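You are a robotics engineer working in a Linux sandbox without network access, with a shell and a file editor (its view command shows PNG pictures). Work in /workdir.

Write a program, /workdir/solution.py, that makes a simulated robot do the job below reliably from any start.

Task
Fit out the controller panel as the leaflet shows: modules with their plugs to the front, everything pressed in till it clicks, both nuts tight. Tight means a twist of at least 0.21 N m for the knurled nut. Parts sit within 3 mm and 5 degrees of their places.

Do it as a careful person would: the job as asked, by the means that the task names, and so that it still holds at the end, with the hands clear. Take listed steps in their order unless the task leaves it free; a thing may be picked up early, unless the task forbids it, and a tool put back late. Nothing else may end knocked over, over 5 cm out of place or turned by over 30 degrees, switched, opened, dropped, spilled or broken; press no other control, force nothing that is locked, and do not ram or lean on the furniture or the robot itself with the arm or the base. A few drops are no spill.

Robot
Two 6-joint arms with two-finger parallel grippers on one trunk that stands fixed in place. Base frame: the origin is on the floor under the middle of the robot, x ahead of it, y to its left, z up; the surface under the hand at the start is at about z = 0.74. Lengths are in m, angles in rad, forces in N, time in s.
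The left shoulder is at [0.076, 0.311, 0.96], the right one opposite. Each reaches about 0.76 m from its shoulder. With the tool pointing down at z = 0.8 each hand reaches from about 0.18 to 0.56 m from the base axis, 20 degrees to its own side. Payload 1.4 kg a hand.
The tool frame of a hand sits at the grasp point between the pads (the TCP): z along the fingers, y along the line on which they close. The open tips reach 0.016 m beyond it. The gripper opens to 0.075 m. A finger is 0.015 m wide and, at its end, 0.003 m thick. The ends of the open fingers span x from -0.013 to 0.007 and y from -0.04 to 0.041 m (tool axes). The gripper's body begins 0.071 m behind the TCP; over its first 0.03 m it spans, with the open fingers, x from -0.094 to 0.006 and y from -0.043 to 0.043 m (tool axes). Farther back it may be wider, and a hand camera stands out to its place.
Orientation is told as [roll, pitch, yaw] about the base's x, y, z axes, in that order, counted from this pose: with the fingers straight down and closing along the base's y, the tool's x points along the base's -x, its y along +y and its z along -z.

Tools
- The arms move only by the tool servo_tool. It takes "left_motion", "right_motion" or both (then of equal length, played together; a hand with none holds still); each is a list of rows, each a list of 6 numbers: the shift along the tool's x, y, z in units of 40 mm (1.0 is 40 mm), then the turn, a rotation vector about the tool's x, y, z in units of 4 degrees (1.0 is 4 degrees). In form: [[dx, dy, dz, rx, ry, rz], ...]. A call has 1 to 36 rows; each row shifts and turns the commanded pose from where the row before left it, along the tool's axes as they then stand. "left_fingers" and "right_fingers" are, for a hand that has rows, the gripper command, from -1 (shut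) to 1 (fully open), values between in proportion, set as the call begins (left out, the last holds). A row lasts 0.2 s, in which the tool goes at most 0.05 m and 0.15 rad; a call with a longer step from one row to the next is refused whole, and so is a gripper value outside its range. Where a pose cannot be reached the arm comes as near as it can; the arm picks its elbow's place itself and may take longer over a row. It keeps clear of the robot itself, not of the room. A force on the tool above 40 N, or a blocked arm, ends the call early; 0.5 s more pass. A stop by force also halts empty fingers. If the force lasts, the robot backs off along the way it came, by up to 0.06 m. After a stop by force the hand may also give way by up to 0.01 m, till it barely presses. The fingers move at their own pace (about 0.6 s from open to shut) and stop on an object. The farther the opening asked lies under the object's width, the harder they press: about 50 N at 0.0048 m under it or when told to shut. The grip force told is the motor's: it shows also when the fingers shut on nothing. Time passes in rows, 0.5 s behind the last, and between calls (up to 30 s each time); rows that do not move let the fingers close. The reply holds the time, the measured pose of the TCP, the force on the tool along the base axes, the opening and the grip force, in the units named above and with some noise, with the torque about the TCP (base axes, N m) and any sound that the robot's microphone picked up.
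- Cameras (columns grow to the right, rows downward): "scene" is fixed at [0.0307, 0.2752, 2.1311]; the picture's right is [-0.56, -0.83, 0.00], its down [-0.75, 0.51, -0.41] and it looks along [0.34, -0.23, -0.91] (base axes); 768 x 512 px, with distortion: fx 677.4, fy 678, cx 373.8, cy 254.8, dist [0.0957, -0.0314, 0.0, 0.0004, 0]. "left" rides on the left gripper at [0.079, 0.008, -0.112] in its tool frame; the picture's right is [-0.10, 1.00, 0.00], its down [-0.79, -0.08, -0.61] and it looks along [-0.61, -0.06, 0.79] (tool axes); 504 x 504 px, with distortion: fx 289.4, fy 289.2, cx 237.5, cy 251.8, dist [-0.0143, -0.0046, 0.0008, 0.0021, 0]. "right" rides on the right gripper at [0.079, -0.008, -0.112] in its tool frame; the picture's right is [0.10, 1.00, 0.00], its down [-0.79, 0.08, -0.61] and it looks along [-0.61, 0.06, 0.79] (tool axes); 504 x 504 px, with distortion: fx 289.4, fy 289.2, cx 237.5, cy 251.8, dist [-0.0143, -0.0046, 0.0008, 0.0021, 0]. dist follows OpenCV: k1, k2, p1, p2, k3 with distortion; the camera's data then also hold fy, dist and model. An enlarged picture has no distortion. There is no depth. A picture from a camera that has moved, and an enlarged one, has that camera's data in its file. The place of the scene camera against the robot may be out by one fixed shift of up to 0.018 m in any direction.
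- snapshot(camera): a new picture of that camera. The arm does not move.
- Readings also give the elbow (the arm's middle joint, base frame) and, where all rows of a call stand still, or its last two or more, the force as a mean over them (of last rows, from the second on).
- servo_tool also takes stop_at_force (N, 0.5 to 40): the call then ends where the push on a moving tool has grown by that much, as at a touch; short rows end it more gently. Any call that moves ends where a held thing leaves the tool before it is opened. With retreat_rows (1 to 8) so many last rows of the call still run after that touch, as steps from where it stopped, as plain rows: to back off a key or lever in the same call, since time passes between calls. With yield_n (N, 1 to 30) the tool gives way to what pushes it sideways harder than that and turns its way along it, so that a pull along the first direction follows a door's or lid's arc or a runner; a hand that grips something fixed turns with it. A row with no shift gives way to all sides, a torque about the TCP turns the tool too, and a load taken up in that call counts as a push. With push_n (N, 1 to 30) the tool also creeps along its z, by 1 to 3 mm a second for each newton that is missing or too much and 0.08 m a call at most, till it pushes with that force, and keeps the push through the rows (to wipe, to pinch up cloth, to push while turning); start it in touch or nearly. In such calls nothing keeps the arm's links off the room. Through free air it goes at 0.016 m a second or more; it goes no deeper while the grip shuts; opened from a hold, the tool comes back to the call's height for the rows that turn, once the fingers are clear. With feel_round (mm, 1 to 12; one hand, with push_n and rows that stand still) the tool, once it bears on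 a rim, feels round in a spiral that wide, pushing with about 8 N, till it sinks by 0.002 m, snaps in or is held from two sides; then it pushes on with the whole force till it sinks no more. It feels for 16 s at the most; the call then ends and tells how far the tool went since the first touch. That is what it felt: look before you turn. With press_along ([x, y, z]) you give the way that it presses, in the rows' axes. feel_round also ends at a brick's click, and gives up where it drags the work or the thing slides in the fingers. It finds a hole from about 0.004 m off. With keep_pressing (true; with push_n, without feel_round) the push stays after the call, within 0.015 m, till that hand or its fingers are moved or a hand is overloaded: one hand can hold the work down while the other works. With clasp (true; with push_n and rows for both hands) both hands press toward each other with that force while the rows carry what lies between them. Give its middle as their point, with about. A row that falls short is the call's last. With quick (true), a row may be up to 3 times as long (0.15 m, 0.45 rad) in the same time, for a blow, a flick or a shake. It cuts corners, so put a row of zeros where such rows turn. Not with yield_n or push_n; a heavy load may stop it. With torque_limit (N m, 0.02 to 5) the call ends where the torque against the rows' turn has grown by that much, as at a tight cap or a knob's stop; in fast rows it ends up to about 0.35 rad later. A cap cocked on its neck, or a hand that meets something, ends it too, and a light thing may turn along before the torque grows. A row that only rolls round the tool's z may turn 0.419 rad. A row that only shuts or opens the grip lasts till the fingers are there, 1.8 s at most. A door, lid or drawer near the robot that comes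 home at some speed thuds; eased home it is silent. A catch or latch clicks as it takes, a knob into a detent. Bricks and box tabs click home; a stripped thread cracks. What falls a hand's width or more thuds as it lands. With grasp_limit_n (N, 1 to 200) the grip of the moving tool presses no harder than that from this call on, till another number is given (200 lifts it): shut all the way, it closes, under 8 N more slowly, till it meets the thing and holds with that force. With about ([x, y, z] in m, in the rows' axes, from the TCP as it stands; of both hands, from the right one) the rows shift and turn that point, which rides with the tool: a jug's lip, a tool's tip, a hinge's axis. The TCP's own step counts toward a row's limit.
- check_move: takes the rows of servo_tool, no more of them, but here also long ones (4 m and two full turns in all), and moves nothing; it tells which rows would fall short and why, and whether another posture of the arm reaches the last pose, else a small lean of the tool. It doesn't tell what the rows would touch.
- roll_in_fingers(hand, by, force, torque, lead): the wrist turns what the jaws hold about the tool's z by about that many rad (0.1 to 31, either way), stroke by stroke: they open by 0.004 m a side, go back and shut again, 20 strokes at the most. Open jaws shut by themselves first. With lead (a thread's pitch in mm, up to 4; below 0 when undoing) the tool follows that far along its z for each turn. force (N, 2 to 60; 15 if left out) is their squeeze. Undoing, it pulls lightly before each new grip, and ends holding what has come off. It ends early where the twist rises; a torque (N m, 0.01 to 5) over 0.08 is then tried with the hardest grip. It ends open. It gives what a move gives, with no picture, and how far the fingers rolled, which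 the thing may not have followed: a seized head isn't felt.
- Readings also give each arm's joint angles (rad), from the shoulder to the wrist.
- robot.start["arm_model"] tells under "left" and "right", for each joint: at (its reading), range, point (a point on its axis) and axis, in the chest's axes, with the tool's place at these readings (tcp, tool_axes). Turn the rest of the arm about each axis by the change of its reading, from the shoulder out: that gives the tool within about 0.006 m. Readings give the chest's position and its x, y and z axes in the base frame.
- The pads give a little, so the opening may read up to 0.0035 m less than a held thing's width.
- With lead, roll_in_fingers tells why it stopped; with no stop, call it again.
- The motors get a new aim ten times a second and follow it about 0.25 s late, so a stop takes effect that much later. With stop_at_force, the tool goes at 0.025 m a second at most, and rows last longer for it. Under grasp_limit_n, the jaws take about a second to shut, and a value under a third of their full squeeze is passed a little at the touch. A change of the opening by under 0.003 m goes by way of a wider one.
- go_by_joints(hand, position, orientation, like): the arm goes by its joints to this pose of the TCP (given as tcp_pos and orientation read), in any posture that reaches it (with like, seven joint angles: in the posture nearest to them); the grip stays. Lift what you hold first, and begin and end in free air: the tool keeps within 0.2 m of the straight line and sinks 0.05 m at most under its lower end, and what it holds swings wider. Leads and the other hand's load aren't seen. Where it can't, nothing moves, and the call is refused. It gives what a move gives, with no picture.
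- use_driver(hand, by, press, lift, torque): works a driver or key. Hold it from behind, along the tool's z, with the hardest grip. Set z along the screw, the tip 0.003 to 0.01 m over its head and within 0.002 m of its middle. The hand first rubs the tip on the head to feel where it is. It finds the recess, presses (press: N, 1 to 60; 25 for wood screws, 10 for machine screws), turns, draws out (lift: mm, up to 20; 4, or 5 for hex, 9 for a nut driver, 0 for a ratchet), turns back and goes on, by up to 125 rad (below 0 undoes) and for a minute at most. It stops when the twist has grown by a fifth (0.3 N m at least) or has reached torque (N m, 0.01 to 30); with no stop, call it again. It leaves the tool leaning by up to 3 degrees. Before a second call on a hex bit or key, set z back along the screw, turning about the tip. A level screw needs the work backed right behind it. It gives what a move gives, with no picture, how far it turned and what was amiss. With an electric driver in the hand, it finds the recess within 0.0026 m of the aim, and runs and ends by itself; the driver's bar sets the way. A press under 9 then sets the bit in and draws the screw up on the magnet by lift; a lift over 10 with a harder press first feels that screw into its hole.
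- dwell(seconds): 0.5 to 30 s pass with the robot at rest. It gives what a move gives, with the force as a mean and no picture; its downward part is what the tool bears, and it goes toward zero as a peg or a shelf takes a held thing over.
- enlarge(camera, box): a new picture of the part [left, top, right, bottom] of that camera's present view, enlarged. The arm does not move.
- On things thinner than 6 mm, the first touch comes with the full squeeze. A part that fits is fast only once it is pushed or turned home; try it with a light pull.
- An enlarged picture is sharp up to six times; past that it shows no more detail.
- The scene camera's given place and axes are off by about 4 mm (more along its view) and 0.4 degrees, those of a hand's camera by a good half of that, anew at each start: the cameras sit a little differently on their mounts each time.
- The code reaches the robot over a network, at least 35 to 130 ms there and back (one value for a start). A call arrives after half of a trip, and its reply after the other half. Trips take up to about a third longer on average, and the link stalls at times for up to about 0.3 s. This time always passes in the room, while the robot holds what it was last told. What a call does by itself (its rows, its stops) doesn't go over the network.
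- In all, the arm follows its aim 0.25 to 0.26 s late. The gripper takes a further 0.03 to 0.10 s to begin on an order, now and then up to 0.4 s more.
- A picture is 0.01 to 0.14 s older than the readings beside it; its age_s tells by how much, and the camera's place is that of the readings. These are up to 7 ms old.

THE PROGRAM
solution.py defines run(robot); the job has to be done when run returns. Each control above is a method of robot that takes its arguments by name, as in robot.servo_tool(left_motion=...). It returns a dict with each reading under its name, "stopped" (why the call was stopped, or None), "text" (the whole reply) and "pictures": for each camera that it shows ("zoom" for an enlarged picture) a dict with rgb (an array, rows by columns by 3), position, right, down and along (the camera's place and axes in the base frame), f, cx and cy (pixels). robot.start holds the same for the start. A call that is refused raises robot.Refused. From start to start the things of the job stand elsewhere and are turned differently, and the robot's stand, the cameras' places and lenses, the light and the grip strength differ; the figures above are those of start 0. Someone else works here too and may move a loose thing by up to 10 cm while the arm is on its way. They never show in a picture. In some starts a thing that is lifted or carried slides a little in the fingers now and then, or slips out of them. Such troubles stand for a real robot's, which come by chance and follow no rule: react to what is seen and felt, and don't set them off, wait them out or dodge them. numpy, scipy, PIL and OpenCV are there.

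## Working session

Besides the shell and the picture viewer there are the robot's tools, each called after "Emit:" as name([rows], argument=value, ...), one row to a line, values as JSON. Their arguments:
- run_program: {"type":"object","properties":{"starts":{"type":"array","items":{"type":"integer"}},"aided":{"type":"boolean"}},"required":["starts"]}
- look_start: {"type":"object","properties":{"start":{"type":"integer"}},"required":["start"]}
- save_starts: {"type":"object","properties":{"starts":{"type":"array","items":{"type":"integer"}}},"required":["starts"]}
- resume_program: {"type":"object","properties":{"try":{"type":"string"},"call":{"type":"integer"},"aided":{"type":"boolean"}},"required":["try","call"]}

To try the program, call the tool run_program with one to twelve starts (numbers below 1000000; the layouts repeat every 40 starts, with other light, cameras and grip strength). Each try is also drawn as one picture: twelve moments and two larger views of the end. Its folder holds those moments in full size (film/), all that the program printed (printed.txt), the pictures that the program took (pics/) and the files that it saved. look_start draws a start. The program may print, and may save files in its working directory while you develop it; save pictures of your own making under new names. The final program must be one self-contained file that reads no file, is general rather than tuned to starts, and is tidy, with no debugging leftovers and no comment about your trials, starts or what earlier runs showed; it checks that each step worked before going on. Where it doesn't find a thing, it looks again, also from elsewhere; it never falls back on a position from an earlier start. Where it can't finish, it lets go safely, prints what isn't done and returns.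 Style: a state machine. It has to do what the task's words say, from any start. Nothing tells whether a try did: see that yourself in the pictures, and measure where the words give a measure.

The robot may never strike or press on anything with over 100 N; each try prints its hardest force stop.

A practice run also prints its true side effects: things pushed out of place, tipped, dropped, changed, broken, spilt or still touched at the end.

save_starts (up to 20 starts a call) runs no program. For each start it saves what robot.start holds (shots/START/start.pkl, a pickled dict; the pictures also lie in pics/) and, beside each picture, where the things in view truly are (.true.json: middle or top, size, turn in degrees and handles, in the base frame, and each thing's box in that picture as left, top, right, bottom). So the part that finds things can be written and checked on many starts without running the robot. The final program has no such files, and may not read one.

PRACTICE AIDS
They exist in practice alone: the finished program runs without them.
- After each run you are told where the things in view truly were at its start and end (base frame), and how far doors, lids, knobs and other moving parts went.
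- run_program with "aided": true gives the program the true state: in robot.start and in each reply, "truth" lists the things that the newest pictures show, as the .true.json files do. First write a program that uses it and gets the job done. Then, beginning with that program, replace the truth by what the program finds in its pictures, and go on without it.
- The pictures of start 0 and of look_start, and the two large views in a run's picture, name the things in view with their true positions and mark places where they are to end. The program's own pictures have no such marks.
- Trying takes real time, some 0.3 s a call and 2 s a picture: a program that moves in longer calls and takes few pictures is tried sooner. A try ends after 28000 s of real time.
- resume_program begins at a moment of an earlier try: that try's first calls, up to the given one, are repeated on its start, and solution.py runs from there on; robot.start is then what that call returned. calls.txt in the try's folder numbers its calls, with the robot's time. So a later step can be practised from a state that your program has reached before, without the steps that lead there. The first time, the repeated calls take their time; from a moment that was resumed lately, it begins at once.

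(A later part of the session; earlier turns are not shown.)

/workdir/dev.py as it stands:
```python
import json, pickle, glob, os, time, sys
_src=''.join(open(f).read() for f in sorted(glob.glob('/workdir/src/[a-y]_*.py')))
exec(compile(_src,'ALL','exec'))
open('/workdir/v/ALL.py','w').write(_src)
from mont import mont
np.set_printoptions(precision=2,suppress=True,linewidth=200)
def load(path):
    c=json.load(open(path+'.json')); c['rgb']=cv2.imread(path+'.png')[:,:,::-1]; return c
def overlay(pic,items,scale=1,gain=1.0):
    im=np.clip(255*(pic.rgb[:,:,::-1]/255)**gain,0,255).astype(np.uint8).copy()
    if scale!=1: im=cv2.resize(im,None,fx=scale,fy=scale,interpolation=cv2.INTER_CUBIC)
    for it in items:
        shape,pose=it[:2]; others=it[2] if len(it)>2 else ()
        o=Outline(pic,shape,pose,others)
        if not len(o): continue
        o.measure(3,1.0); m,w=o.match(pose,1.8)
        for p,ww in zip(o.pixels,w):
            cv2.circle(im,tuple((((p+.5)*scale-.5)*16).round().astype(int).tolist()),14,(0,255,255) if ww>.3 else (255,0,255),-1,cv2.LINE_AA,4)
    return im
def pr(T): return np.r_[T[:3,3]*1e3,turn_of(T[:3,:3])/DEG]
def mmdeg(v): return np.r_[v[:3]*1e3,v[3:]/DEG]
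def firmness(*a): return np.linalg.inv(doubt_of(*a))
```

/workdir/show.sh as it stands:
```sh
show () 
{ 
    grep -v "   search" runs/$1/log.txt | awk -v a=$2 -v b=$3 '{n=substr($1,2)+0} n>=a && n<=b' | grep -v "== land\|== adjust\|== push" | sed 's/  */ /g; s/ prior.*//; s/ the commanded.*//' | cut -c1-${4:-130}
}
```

View /workdir/v/a.png

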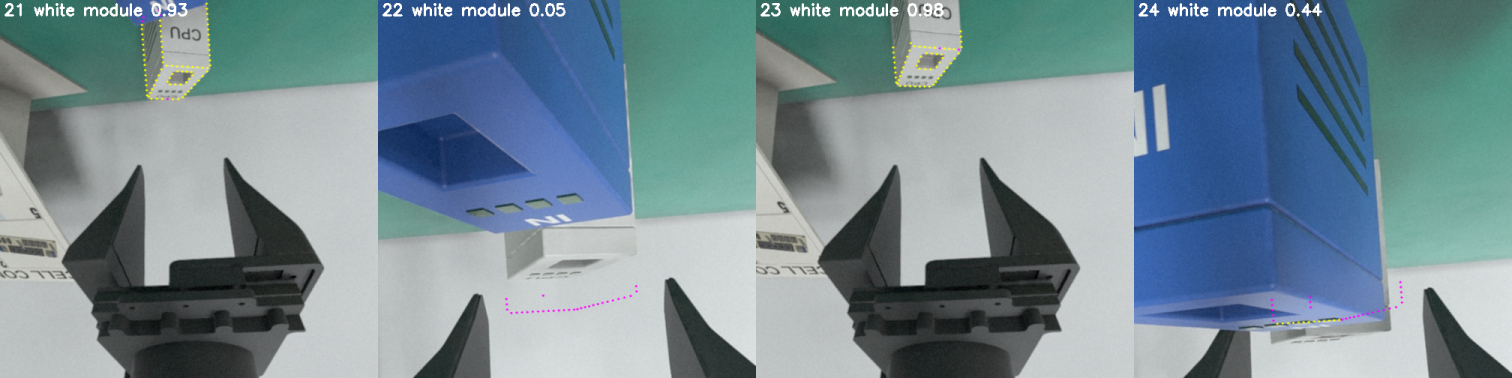

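```bash
cd /workdir && cat src/g_plan.py
```

```text
# ---------------------------------------------------------------- planning a move

class Terrain:
    """The heights of the things on the table, each grown by a few margins."""

    MARGINS = (0, 2, 5, 12)

    def __init__(self, things):
        heights = np.zeros((np.ptp(WORK_AREA, axis=0) / MM).astype(int), np.uint8)
        solids = [apply(thing.pose, solid[2]) for thing in things if thing.pose is not None
                  for solid in thing.shape.solids]
        for points in sorted(solids, key=lambda points: points[:, 2].max()):
            hull = cv2.convexHull(np.round((points[:, :2] - WORK_AREA[0])[:, ::-1] / MM * 8).astype(np.int32))
            cv2.fillConvexPoly(heights, hull, round((points[:, 2].max() - TABLE_Z) / MM), cv2.LINE_8, 3)
        heights = cv2.erode(heights, np.ones((2, 2)))
        discs = [cv2.getStructuringElement(cv2.MORPH_ELLIPSE, (2 * m + 1, 2 * m + 1)) for m in self.MARGINS]
        self.heights = [cv2.dilate(heights, disc) for disc in discs]

    def crowding(self, poses, points):
        """For each pose, into how many of the margins the points reach."""
        counts = [np.zeros(0, int)]
        last = np.array(self.heights[0].shape) - 1
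        for first in range(0, len(poses), 300):
            some = poses[first:first + 300, :3]
            places = np.float32((some[..., :3] @ points.T + some[..., 3:] - np.r_[WORK_AREA[0], TABLE_Z][:, None]) / MM)
            pose, point = np.nonzero(places[:, 2] < self.heights[0].max() + 6)
            x, y, z = places[pose, :, point].T
            cells = (x + 1).astype(int).clip(0, last[0]), (y + 1).astype(int).clip(0, last[1])
            counts.append(sum(np.bincount(pose[z < heights[cells] + np.where(heights[cells] > 0, margin / 3, 0) - 0.3],
                                          minlength=len(some)) > 0
                              for margin, heights in zip(self.MARGINS, self.heights)))
        return np.concatenate(counts)

    def veiling(self, eyes, points):
        """For each eye, the share of the points that it can't see."""
        rays = points + np.linspace(0.04, 1, 25)[:, None, None] * (eyes[:, None, None] - points)
        x, y, z = np.moveaxis((rays - np.r_[WORK_AREA[0], TABLE_Z]) / MM, -1, 0)
        last = np.array(self.heights[0].shape) - 1
        tops = self.heights[0][(x + 1).astype(int).clip(0, last[0]), (y + 1).astype(int).clip(0, last[1])]
        return (z < tops - 1.0).any(1).mean(1)


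class Grips:
    """Ways to grip a part: the tool's poses in the part's frame before and after the fingers shut."""

    def __init__(self, rows):
        self.rows = rows
        self.entry, self.held = (np.reshape([row[i] for row in rows], (-1, 4, 4)) for i in (0, 1))
        self.span, self.width, self.cost = (np.array([row[i] for row in rows], float) for i in (2, 3, 4))

    def only(self, indices):
        return Grips([self.rows[i] for i in indices])


@functools.lru_cache(maxsize=None)
def grips_of(kind, up, fine=True):
    """The grips on a part that lies with this axis upward; the coarse ones are enough for looking ahead."""
    body = kind.make(PAINT["grey"]).solids[0][2]
    level = np.roll(up, 1)
    rows = []
    for heading in np.arange(0, 360, 90 if kind is not NUT else 15 if fine else 360) * DEG:
        forward = turned_about(np.array(up), heading, level)
        box = frame(body.mean(0), np.c_[forward, np.cross(up, forward), up])
        length, width, height = np.ptp(apply(inv(box), body), axis=0) / MM
        depths = [depth for depth in kind.depths if depth < height + 6] or [height - 1]
        if width > 60:
            continue
        for lean in range(-60, 71, 5 if fine else 15):
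            tool = leaning(0, lean * DEG)
            x, _, z = apply(tool, PAD).T
            for depth in depths if fine else depths[::2]:
                lift = height / 2 - depth - z.min()
                touching = np.abs(z + lift) < height / 2
                for ahead in np.array([0, -0.15, -0.3, 0.15] if fine and kind is not NUT else [0]) * length:
                    forth = ahead - x[touching].mean()
                    area = (touching & (np.abs(x + forth) < length / 2)).sum() * 1.5 ** 2
                    cost = ((max(depths) - depth) / 6 + abs(ahead) / 10 + abs(lean - 20) / 40 + max(0, 140 - area) / 60)
                    for skew in kind.skews if fine else [0]:
                        span = min(width / np.cos(skew * DEG) + 1.7 * depth * abs(np.tan(skew * DEG)), 62)
                        entry, held = (box @ shift(ahead) @ yawed(angle) @ shift(forth - ahead, 0, lift) @ tool
                                       for angle in (skew * DEG, 0))
                        rows.append((entry, held, round(span), round(width), cost + abs(skew) / 12, (heading, lean)))
    return Grips(rows)


class Move:
    """One hand takes a part with a grip and brings it to a target, which is its seat or a stand on the table."""

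    def __init__(self, hand, grip, target, cost):
        self.hand, self.target, self.cost = hand, target, cost
        self.entry, self.held, self.span, self.width = grip[:4]


def strain(hand, poses, openings, terrain, least_slack=0.05):
    """How awkward each tool pose is; endless where it is out of reach or the gripper would hit something."""
    openings = np.broadcast_to(openings, poses.shape[:-2])
    slack = np.minimum(hand.slack(poses), hand.slack(raised(poses, 40 * MM)) + 0.03)
    cost = np.where(slack > least_slack, 8 * np.maximum(0.25 - slack, 0), np.inf)
    for opening in np.unique(openings[np.isfinite(cost)]):
        shape = gripper_shape(round(opening))
        these = np.isfinite(cost) & (openings == opening)
        cost[these] += np.where((poses[these][:, 2, :3] @ shape.corners.T).min(1) + poses[these][:, 2, 3]
                                < TABLE_Z, np.inf, 0)
        these &= np.isfinite(cost)
        cost[these] += np.array([0, 0.2, 0.8, 2, np.inf])[terrain.crowding(poses[these], shape.skin)]
    return cost


def lenient_strain(hand, poses, openings, terrain):
    """The strain, where poses that are only just out of bounds may be taken at a price."""
    return np.minimum(strain(hand, poses, openings, terrain),
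                      4 + strain(hand, raised(poses, 3 * MM), openings - 3, terrain, 0.01))


def with_blindness(costs, hand, poses, part, pose, terrain):
    """The costs of tool poses, raised where the hand's camera would have a poor view of the part at a pose."""
    corners = apply(pose, part.shape.solids[0][2])
    corners = corners[::max(1, len(corners) // 8)]
    these = np.isfinite(costs)
    eyes = (poses[these] @ hand.mount)[:, :3, 3]
    hidden = terrain.veiling(eyes, np.vstack([corners, (corners + corners.mean(0)) / 2]))
    costs[these] += 1.5 * hidden + 6 * hidden ** 4
    return costs


def seats_of(part):
    """The poses in which the hand may leave a part at its place, with what each costs."""
    if part.kind is NUT:
        return np.array([part.goal @ shift(z=NUT.catch) @ yawed(yaw * DEG) for yaw in range(0, 360, 15)]), np.zeros(24)
    seats = [(np.eye(4), 0)]
    if part.kind is MODULE:
        seats += [(shift(z=6) @ frame(R=turn([roll * DEG, 0, 0])), abs(roll) / 3) for roll in (-4.5, 4.5, 6)]
    else:
        seats += [(shift(z=8), 0.3)] if part.kind is BAR else [(shift(z=2.5), 1.5)]
        seats += [(seat @ yawed(np.pi), cost) for seat, cost in seats]
    return np.array([part.goal @ seat for seat, _ in seats]), np.array([cost for _, cost in seats])


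def seating_cost(hand, part, held, widths, terrain, judge=strain):
    """For each seat and each grip, how awkward it is to leave the part there. A nut's top has to be in view."""
    seats, costs = seats_of(part)
    poses = seats[:, None] @ held
    unseen = (part.kind is NUT) & (poses[..., 2, 2] > -np.cos(44 * DEG))
    costs = np.where(unseen, np.inf, judge(hand, poses, widths + 2, terrain) + costs[:, None])
    return seats, with_blindness(costs, hand, raised(poses, 5 * MM), part, raised(seats[0], 5 * MM), terrain)


def stands_for(part, terrain, any_way):
    """Poses on the free table near the robot in which a part can be put down."""
    turns = [(0, 0, 0)] if part.kind is not FUSE else []
    if any_way and part.kind.foot:
        turns += [(90, 0, 0), (-90, 0, 0), (0, 90, 0), (0, -90, 0)]
    stands = [frame((x, y, TABLE_Z - (part.shape.corners @ R.T)[:, 2].min()), turn(UP * yaw * DEG) @ R)
              for R in (turn(np.array(rotvec) * DEG) for rotvec in turns)
              for x in (0.36, 0.43) for y in np.linspace(-0.24, 0.24, 5)
              for yaw in range(0, 360, 30)]
    stands = np.reshape(stands, (-1, 4, 4))
    footprint = part.shape.skin[::4]
    return stands[terrain.crowding(stands + np.outer(np.r_[UP, 0], (0, 0, 0, 0.2 * MM)), footprint) == 0]


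class Planner:
    """Finds the next move that brings a part nearer to its seat, among the other things as they lie."""

    def __init__(self, hands, part, things, failures):
        self.hands, self.part, self.failures = hands, part, failures
        self.terrain = Terrain([thing for thing in things if thing is not part])
        self.known_stands = {}

    def takes(self, hand, grips):
        """What each grip costs on the part as it lies; more where one like it has come to nothing."""
        poses = self.part.footing @ grips.entry
        costs = grips.cost + strain(hand, poses, grips.span + 8, self.terrain)
        for move in self.failures:
            costs += (move.hand is hand) * ((grips.entry * move.entry)[:, :3, :3].sum((1, 2)) > 1 + 2 * np.cos(0.3))
        return with_blindness(costs, hand, raised(poses, 25 * MM), self.part, self.part.pose, self.terrain)

    def to_seat(self):
        """The best move straight to the seat, if there is one."""
        moves = []
        for hand in self.hands:
            grips = grips_of(self.part.kind, upward_axis(self.part.pose))
            seats, _ = seats_of(self.part)
            grips = grips.only(np.flatnonzero((hand.slack(seats[:, None] @ grips.held) > 0.05).any(0)))
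            taking = self.takes(hand, grips)
            grips, taking = grips.only(np.flatnonzero(np.isfinite(taking))), taking[np.isfinite(taking)]
            seats, seating = seating_cost(hand, self.part, grips.held, grips.width, self.terrain)
            moves.append(self.cheapest(hand, grips, seats, taking + seating))
        return min(filter(None, moves), key=lambda move: move.cost, default=None)

    @staticmethod
    def cheapest(hand, grips, targets, costs):
        if not np.isfinite(costs).any():
            return None
        target, grip = np.unravel_index(costs.argmin(), costs.shape)
        return Move(hand, grips.rows[grip], targets[target], costs.min())

    def stands(self, any_way):
        """The stands, and for each what the way on from there to the seat costs."""
        if any_way in self.known_stands:
            return self.known_stands[any_way]
        stands = stands_for(self.part, self.terrain, any_way)
        grips = Grips([row for up in {upward_axis(stand) for stand in stands}
                       for row in grips_of(self.part.kind, up, False).rows])
        onward = np.full(len(stands), np.inf)
        links = [(grips.cost + strain(hand, stands[:, None] @ grips.held, grips.span + 8, self.terrain),
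                  seating_cost(hand, self.part, grips.held, grips.width, self.terrain)[1].min(0))
                 for hand in self.hands]
        for _ in range(3):
            for handling, seating in links:
                rest = np.minimum(seating, 5 + (handling + onward[:, None]).min(0, initial=np.inf))
                onward = np.minimum(onward, (handling + rest).min(1, initial=np.inf))
        self.known_stands[any_way] = stands, onward
        return stands, onward

    def to_stand(self, any_way):
        """The best move to a stand from which the part can go on, if there is one."""
        stands, onward = self.stands(any_way)
        stands, onward = stands[np.isfinite(onward)], onward[np.isfinite(onward)]
        moves = []
        for hand in self.hands:
            grips = grips_of(self.part.kind, upward_axis(self.part.pose))
            taking = self.takes(hand, grips)
            best = {grips.rows[i][5]: i for i in np.argsort(-taking) if np.isfinite(taking[i])}
            grips, taking = grips.only(best.values()), taking[list(best.values())]
            leaving = strain(hand, stands[:, None] @ grips.held, grips.span + 8, self.terrain)
            moves.append(self.cheapest(hand, grips, stands, 4 + taking + leaving + 0.7 * onward[:, None]))
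        return min(filter(None, moves), key=lambda move: move.cost, default=None)

    def next_move(self):
        return self.to_seat() or self.to_stand(False) or self.to_stand(True)

    @staticmethod
    def present_grip(hand):
        held, width = inv(hand.hold), round(hand.opening + 1)
        return Grips([(held, held, width, width, 0.0)])

    def load_to_seat(self, hand):
        """The best move to the seat for the part as it lies in the fingers, if there is one."""
        grips = self.present_grip(hand)
        seats, costs = seating_cost(hand, self.part, grips.held, grips.width, self.terrain, lenient_strain)
        return self.cheapest(hand, grips, seats, costs)

    def load_to_stand(self, hand):
        """The best move to a stand for the part as it lies in the fingers, if there is one."""
        grips = self.present_grip(hand)
        for any_way, limit in ((False, np.inf), (True, np.inf), (True, 50)):
            stands, onward = self.stands(any_way)
            leaving = lenient_strain(hand, stands[:, None] @ grips.held, grips.width + 8, self.terrain)
            move = self.cheapest(hand, grips, stands, leaving + np.minimum(onward, limit)[:, None])
            if move is not None:
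                return move
        return None
```

```bash
cd /workdir && . ./show.sh; show 014_start2 196 260 150 | grep -v "fit#.*panel"; ls runs/014_start2
```

```text
[196 280s] fit#115 red module 1.00/121 d [ 0.3 0. -0.3 3.3 0.4 -0.2]
[196 280s] regripped 26.9 depth 3.5 miss [ 0.8 0.2 -4.2 8.1 0.7 1.1]
[197 284s] >> servo_tool None heard: snap
[197 284s] pressed l lean 62 asked 16.0 step [-0. -0. -8.] got [ 1.2 -0.7 -0.9] moved [-0.3 11.3 -7.1 -8.2 -1.8 -0. ]
[197 284s] read [ 2.9 1. -2.1 -0.1 -1. 1.1]
[198 284s] fit#117 red module 1.00/123 d [-0.1 0. 0.8 3. 1.2 -0.3]
[198 284s] in place [ 1. 0.1 1.4 -0.2 0.2 1.1]
[198 284s] == let_go red module
[201 288s] == check red module
[202 288s] fit#119 red module 0.82/109 d [-0.7 -0.3 -2.2 2. 4.2 0.5]
[202 288s] off seat [-0.7 -0.3 -2.2 2. 4.2 0.5]
[202 288s] == fitted red module
[202 288s] == choose red module
[202 288s] == plan grey plug
[202 288s] NONE
[202 288s] cpu 5s
[202 288s] == find grey plug
[210 298s] grey plug [470. 394. 759. 98. -0. 1.]
[210 298s] cpu 5s
[210 298s] == tour grey plug
[210 298s] grey plug [470. 394. 759. 98. -0. 1.]
[210 298s] == choose grey plug
[210 298s] == plan grey plug
[210 298s] left lean 80 from -90 to -90 tip [ 0. -0. 7.] skew 0 seat dz 2 cost 4.1
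[210 298s] == approach grey plug
[212 310s] fit#120 grey plug 0.76/30 d [ 0.2 2.8 -3.6 2. 0.4 -0.3]
[212 310s] == pick grey plug
[214 312s] fit#121 grey plug 0.68/138 d [ 0.7 0.7 -1.3 -2.3 0.9 -0.6]
[218 317s] fit#122 grey plug 0.50/155 d [ 0.4 0.6 5.7 1.6 -0.4 0.1]
[218 317s] fit#123 grey plug 0.80/80 d [ -0.2 2.1 0.9 -28.8 0.2 0.1]
[218 317s] opening 23.0 hold vs plan [ -0.3 -4.1 6.7 -28.8 -0. -0. ]
[218 317s] == carry grey plug
[218 317s] NONE
[218 317s] == set_down grey plug
[220 322s] fit#124 grey plug 0.59/73 d [-0. -5.6 -0.9 -2.4 0. -0. ]
[225 330s] == choose grey plug
[225 330s] == plan grey plug
[225 330s] left lean 35 from -0 to 0 tip [-1. 0. 8.] skew 0 seat dz 0 cost 0.6
[225 330s] == approach grey plug
[227 335s] fit#125 grey plug 0.83/28 d [ 1.1 12.8 -5.5 1.1 0.4 0.5]
[227 335s] == pick grey plug
[229 337s] fit#126 grey plug 0.74/117 d [ 6. 0.8 -2.1 -1.4 -1.2 -0.5]
[233 342s] fit#127 grey plug 0.66/112 d [ 0.2 3.2 -0.2 -0.1 -1.2 0.5]
[233 342s] opening 21.1 hold vs plan [ 2.9 3.3 -0.4 -0.1 -1.2 0.5]
[233 342s] == carry grey plug
[233 342s] left lean 34 to -0 tip [-4. -3. 9.] skew 0 seat dz 0 cost 0.2
[233 342s] == hover grey plug
[235 346s] fit#128 grey plug 0.71/29 d [-0.3 -0. -0.1 -0.3 0.4 -0.5]
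[237 348s] fit#131 grey plug 0.74/101 d [ 0.5 -0. -0. 0.1 -0.4 -0.3]
[239 351s] fit#133 grey plug 0.73/93 d [-0.9 0. 0.3 0.2 0.1 0.5]
[239 351s] in place [-5.3 -1.3 1. 1.4 1. 0.1]
[239 351s] miss [-5.3 -1.3 -5. 1.4 1. 0.1] F [-0.3 0.1 4.4]
[240 355s] pressed l lean 33 asked 16.0 step [-0. -0. -4.] got [ 2.7 -1.2 -1.8] moved [ 0.5 -1.7 -1.9 -0.6 -0.2 -0.2]
[241 355s] fit#135 grey plug 0.75/90 d [-0.4 0.1 0.2 -0.1 0.1 0.1]
[241 355s] in place [-1.1 -1.1 -2.1 -0.9 0.3 -0.1]
[242 360s] pressed l lean 33 asked 20.0 step [-0. -0. -4.] got [ 1.9 -0.7 -1.8] moved [ 0.9 -0.3 0.3 -0.2 -0.2 0.3]
[243 360s] fit#137 grey plug 0.96/72 d [-0.2 -0. 0. 0.1 0.1 -0. ]
[243 360s] in place [-0.2 -1.1 -2.1 -1. 0.1 0.2]
[244 365s] pressed l lean 34 asked 24.0 step [-0. -0. -4.] got [-5.2 2.2 -2.6] moved [ 1. -0.3 -0.3 -0.1 -0.1 -0. ]
[245 365s] fit#139 grey plug 0.94/72 d [-0.1 -0. 0. 0.1 -0. -0. ]
[245 365s] in place [ 0.8 -1. -2.1 -0.7 0.2 0.1]
[245 365s] read [-1.3 -0.1 -2.4 0.1 0.3 0.8]
[245 365s] == let_go grey plug
[248 369s] == check grey plug
[249 369s] fit#141 grey plug 0.94/76 d [ 0.8 -0.3 -2.3 1. -3.4 -0.4]
[249 369s] off seat [ 0.4 -0.9 -3.1 1. -3.3 0.2]
[249 369s] == press grey plug
[253 378s] pressed l lean 36 asked 16.0 step [0.5 0.8 0. ] got [-6.3 2.2 -1. ] moved [ 1.5 0.3 -7.6 -0.4 0.3 0.2]
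[254 382s] pressed l lean 36 asked 20.0 step [0.5 0.8 0. ] got [-7.3 2. 1.2] moved [ 3.2 0.5 -4.5 -0.2 -0.5 0.2]
[256 384s] == check grey plug
[257 384s] fit#144 grey plug 0.91/78 d [-0.6 -0.3 0.1 0.5 -4.5 0.7]
[257 384s] off seat [-0.1 -1. -2.4 1.2 -7.2 0.9]
[257 384s] == press grey plug
calls.txt
film
film.png
log.txt
pics
printed.txt
rec.pkl
solution.py
```

```bash
cd /workdir && python ov.py 014_start2 119 120 121 123 126 127 133 139 141 144 c259 c202 && grep -v "   search" runs/014_start2/log.txt | sed -n 1,8p | cut -c1-1200
```

```text
[0 0s] == survey 
[9 6s]     panel [565.  48. 740.   0.   0.   0.] | plug rack [471. 343. 740.  -0.   0.   0.] | fuse rack [ 558. -210.  740.   -0.   -0.    0.] | rest [ 652. -217.  740.    0.   -0. -180.] | grey module [568. 260. 740.  -0.  -0.  18.] | white module [735. 339. 740.  -0.  -0.  35.] | yellow module [572. 443. 740.  -0.   0. -34.] | blue module [643. 324. 740.  -0.   0.  -9.] | red module [556. 351. 740.  -0.   0. -10.] | grey plug [467. 370. 758.   5. 130.  96.] | white plug [471. 304. 743.   0.  -0.   0.] | yellow plug [470. 418. 743.   0.   0.  -0.] | blue plug [471. 342. 743.   0.   0.   0.] | red plug [471. 266. 743.   0.  -0.   0.] | orange relay [ 479. -278.  740.    0.   -0.   27.] | teal relay [ 491. -230.  740.    0.   -0.    6.] | teal relay [ 363. -223.  740.    0.   -0.   37.] | orange relay [ 378. -127.  740.   -0.   -0.  172.] | yellow fuse [ 558. -208.  743.    0.   -0.   -0.] | green fuse [ 558. -246.  743.   -0.   -0.   -0.] | red fuse [ 557. -170.  743.   -0.   -0.    0.] | steel bar [ 662. -216.  750.   -2.   -2.   93.] | brass nut [ 633. -369.  740.    0.    0.    0.] | brass nut [ 424. -288.  740.    0.   -0.   -0.]
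[9 6s]     cpu 18s
[9 6s] == calibrate 
[11 25s]    fit#0 ? 0.95/111 d [-2.9  0.3  2.9  0.   0.1 -0.1] prior [2.5 2.5 2.5 0.2 0.2 0.2] post [0.3 0.6 0.4 0.2 0.2 0.2] 0.2s
[13 26s]    fit#1 ? 0.92/126 d [ 0.2  0.1 -0.  -0.  -0.1  0.1] prior [0.4 0.6 0.5 0.2 0.2 0.2] post [0.3 0.4 0.4 0.1 0.2 0.2] 0.1s
[15 30s]    fit#2 panel 0.92/473 d [ 20.  -24.4  10.2  -1.9  -2.    2.6] prior [28.8 25.6 20.9  3.   3.6  3.1] post [0.3 0.2 0.4 0.1 0.2 0.1] 0.5s
[17 34s]    fit#3 panel 0.93/700 d [ 1.6 -0.7  1.4 -0.2 -0.1  0.2] prior [3.7 3.5 2.6 0.6 0.6 0.4] post [0.1 0.  0.1 0.1 0.1 0. ] 0.1s
```

View /workdir/v/a.png

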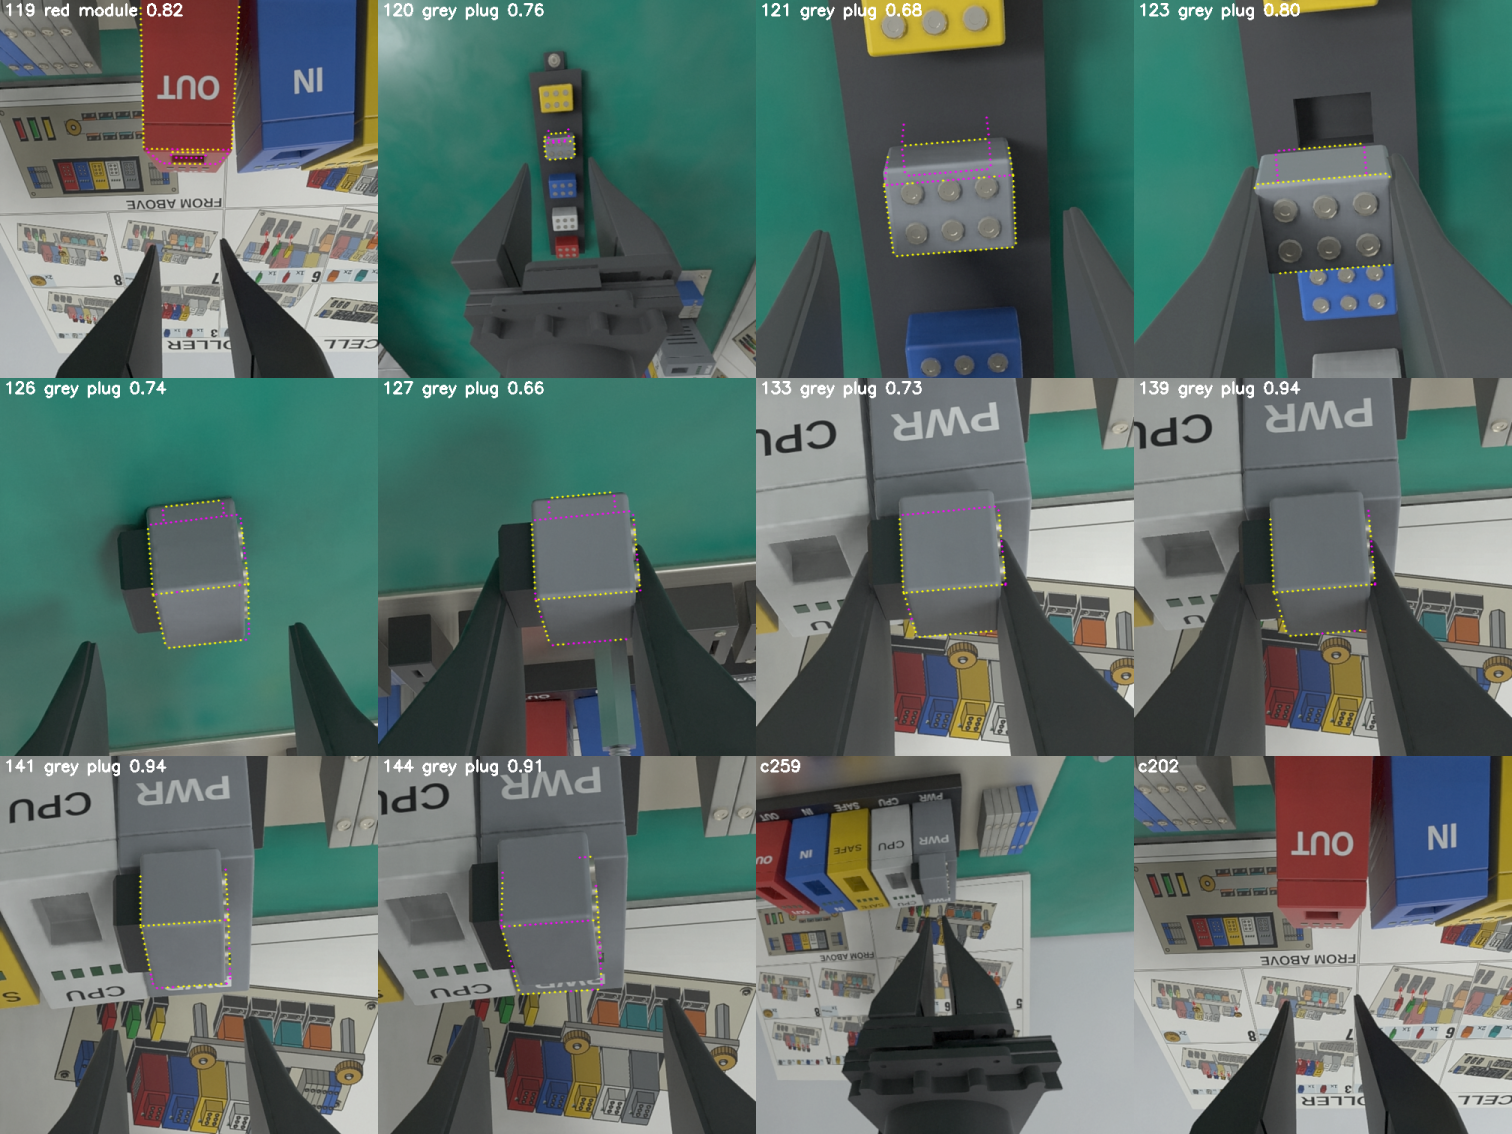

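```bash
cd /workdir && . ./show.sh; show 014_start3 101 146 150 | grep -v "fit#.*panel"; python ov.py 014_start3 c105 c111 c117 c118 c122 c133 c135 c137 c139 c141 c143 c145 s.6 
```

```text
[101 144s] fit#51 yellow module 0.88/155 d [-0. 0. 0.1 1.1 0.1 -0. ]
[103 147s] fit#53 yellow module 0.90/155 d [-0. 0. 0. 1.1 0. 0. ]
[103 147s] in place [0. 0.1 5.9 6.5 0. 0. ]
[103 147s] miss [ 0. 0.1 -4.1 0.5 0. 0. ] F [ 0.8 -2.9 7.6]
[104 150s] pressed l lean 45 asked 7.0 step [-0. -0. -4.] got [-8.1 5.8 -3.1] moved [ 0.1 0.1 -1.6 0.2 0.1 -0. ]
[105 150s] fit#55 yellow module 0.90/157 d [ 0. 0. -0. 1.1 0. 0.1]
[105 150s] in place [0.1 0.1 4.8 6.5 0.1 0.2]
[105 150s] read [-0.6 1.1 2.6 6.7 0.2 0. ]
[105 150s] == regrip yellow module
[109 153s] fit#56 yellow module 0.97/163 d [-0.9 -2.6 1.4 0.5 0.2 -0. ]
[111 154s] fit#57 yellow module 0.98/163 d [-0. -0.2 -0.1 -0. 0.1 -0. ]
[113 155s] fit#58 yellow module 0.97/162 d [-0.3 0.3 -1.3 -0. -0.1 -0.2]
[115 156s] fit#59 yellow module 0.96/163 d [ 0. -0.4 1.4 0. -0.2 0.2]
[117 158s] fit#61 yellow module 0.96/150 d [ 0.2 -0.3 -0.3 2.5 0.2 -0. ]
[117 158s] regripped 27.4 depth 9.5 miss [ 0.8 -0.2 -5.6 7.7 0.1 0.2]
[118 162s] >> servo_tool None heard: snap
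[118 162s] pressed l lean 46 asked 16.0 step [-0. -0. -8.] got [-1.5 1.7 -1.9] moved [-1.3 9.3 -7. -6.7 -0.5 -0.1]
[118 162s] read [ 0.1 0.8 -3.2 1. -0.4 0. ]
[119 162s] fit#63 yellow module 0.96/151 d [ 0.3 -0.3 0. 2.3 0.6 -0.2]
[119 162s] in place [ 0.5 -0.5 -0.2 0.8 -0.2 0.1]
[119 162s] == let_go yellow module
[122 166s] == check yellow module
[123 166s] fit#65 yellow module 0.98/155 d [ 0.9 -0.5 -0.3 2. -0.3 -0.1]
[123 166s] off seat [ 0.9 -0.5 -0.3 2. -0.3 -0.1]
[123 166s] == fitted yellow module
[123 166s] == choose yellow module
[123 166s] == plan blue module
[123 166s] left lean 50 from 17 to -0 tip [ 5. 0. 44.] skew 0 seat dz 6 cost 4.2
[123 166s] == approach blue module
[125 170s] fit#66 blue module 0.63/76 d [-5.8 3.5 -5.6 0.5 0.6 -0.5]
[125 170s] == pick blue module
[127 172s] fit#67 blue module 0.66/177 d [ 0.2 0.7 1.5 0.1 0.2 -0.2]
[131 177s] fit#68 blue module 0.84/193 d [-7.3 -2. 0.7 1.8 -2.6 -0. ]
[131 177s] opening 27.6 hold vs plan [-0.6 1. 2. 1. -3. -0. ]
[131 177s] == carry blue module
[131 177s] left lean 47 to -0 tip [ 8. -0. 42.] skew 0 seat dz 6 cost 5.3
[131 177s] == hover blue module
[134 182s] fit#69 blue module 0.85/91 d [ 0.1 0.1 -0.1 0.8 0.2 0. ]
[137 186s] fit#72 blue module 0.83/124 d [-0.1 -0. 0.1 1. 0. -0. ]
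[139 189s] fit#74 blue module 0.83/110 d [-0.2 0.1 0.3 0.9 0.3 -0.1]
[139 189s] in place [ 8.8 48.7 62.9 14.7 -2.3 2.8]
[139 189s] miss [ 8.8 48.7 52.9 8.7 -2.4 2.6] F [-9.7 7.9 15.9]
[141 193s] fit#76 blue module 0.82/109 d [-0. 0.2 0.1 0.9 0.1 -0.2]
[141 193s] in place [ 8.6 45.7 62.7 12.2 -0.9 3.5]
[141 193s] miss [ 8.6 45.7 52.7 6.2 -1. 3.4] F [ 1. 5.8 18.1]
[142 198s] >> servo_tool None heard: pop
[143 198s] fit#78 blue module 0.86/118 d [ 0. 0.2 0. 0.9 0.1 -0.2]
[143 198s] in place [-19.7 -86.2 25.8 -7. 2.3 -5.7]
[143 198s] miss [-19.7 -86.2 15.8 -13. 2.6 -5.6] F [-6.5 4.4 5.7]
[145 202s] in place None
[145 202s] miss [-19.7 -86.2 15.8 -13. 2.6 -5.6] F [ 3.7 -3.9 5.2]
[145 202s] == back_off blue moduleTraceback (most recent call last):
  File "/workdir/ov.py", line 23, in <module>
    im=(255*(shot(run,int(a[1:]))['rgb'][:,:,::-1]/255)**.75).astype(np.uint8).copy();cv2.putText(im,a,(5,20),0,.7,(255,255,255),2);ims.append(im)
             ~~~~^^^^^^^^^^^^^^^^
  File "/workdir/ov.py", line 10, in shot
    return load(_M[run][call][:-4])
                ~~~~~~~^^^^^^
KeyError: 118
```

View /workdir/v/a.png

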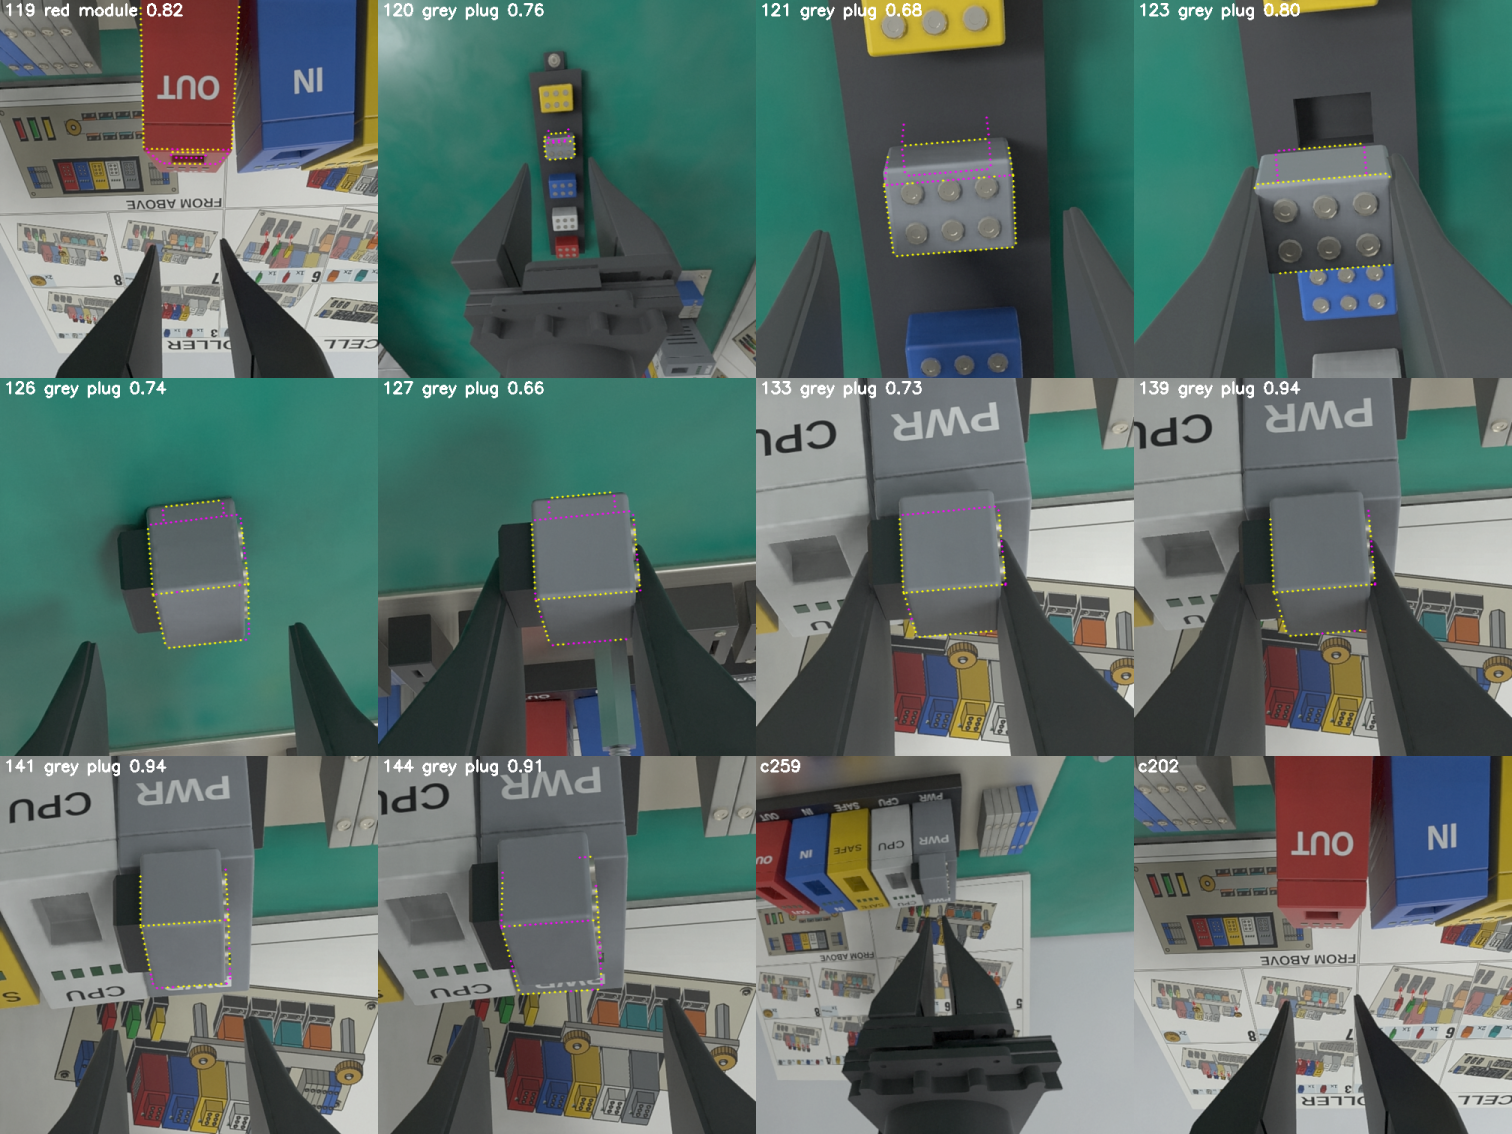

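```bash
cd /workdir && . ./show.sh; show 014_start3 131 140 190 ; python ov.py 014_start3 65 66 67 68 69 70 71 72 73 74 s.6 n5; sed -n 130,140p runs/014_start3/calls.txt | cut -c1-200
```

```text
[131 177s] fit#68 blue module 0.84/193 d [-7.3 -2. 0.7 1.8 -2.6 -0. ]
[131 177s] opening 27.6 hold vs plan [-0.6 1. 2. 1. -3. -0. ]
[131 177s] == carry blue module
[131 177s] left lean 47 to -0 tip [ 8. -0. 42.] skew 0 seat dz 6 cost 5.3
[131 177s] == hover blue module
[134 182s] fit#69 blue module 0.85/91 d [ 0.1 0.1 -0.1 0.8 0.2 0. ]
[134 182s] fit#70 panel 0.70/312 d [-0.4 -8.4 2.7 -1. -0.1 -0.1]
[137 186s] fit#71 panel 0.69/413 d [-0.9 -0.9 -1.8 0.1 0.1 0.2]
[137 186s] fit#72 blue module 0.83/124 d [-0.1 -0. 0.1 1. 0. -0. ]
[139 189s] fit#73 panel 0.68/377 d [ 0.2 1. -2.8 0.4 -0.1 0.1]
[139 189s] fit#74 blue module 0.83/110 d [-0.2 0.1 0.3 0.9 0.3 -0.1]
[139 189s] in place [ 8.8 48.7 62.9 14.7 -2.3 2.8]
[139 189s] miss [ 8.8 48.7 52.9 8.7 -2.4 2.6] F [-9.7 7.9 15.9]
130 177.3 s servo_tool
131 177.3 s enlarge
132 181.8 s servo_tool
133 182.5 s go_by_joints
134 182.6 s snapshot
135 185.3 s servo_tool
136 186.1 s go_by_joints
137 186.1 s enlarge
138 189.3 s servo_tool
139 189.3 s enlarge
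140 193.4 s servo_tool
```

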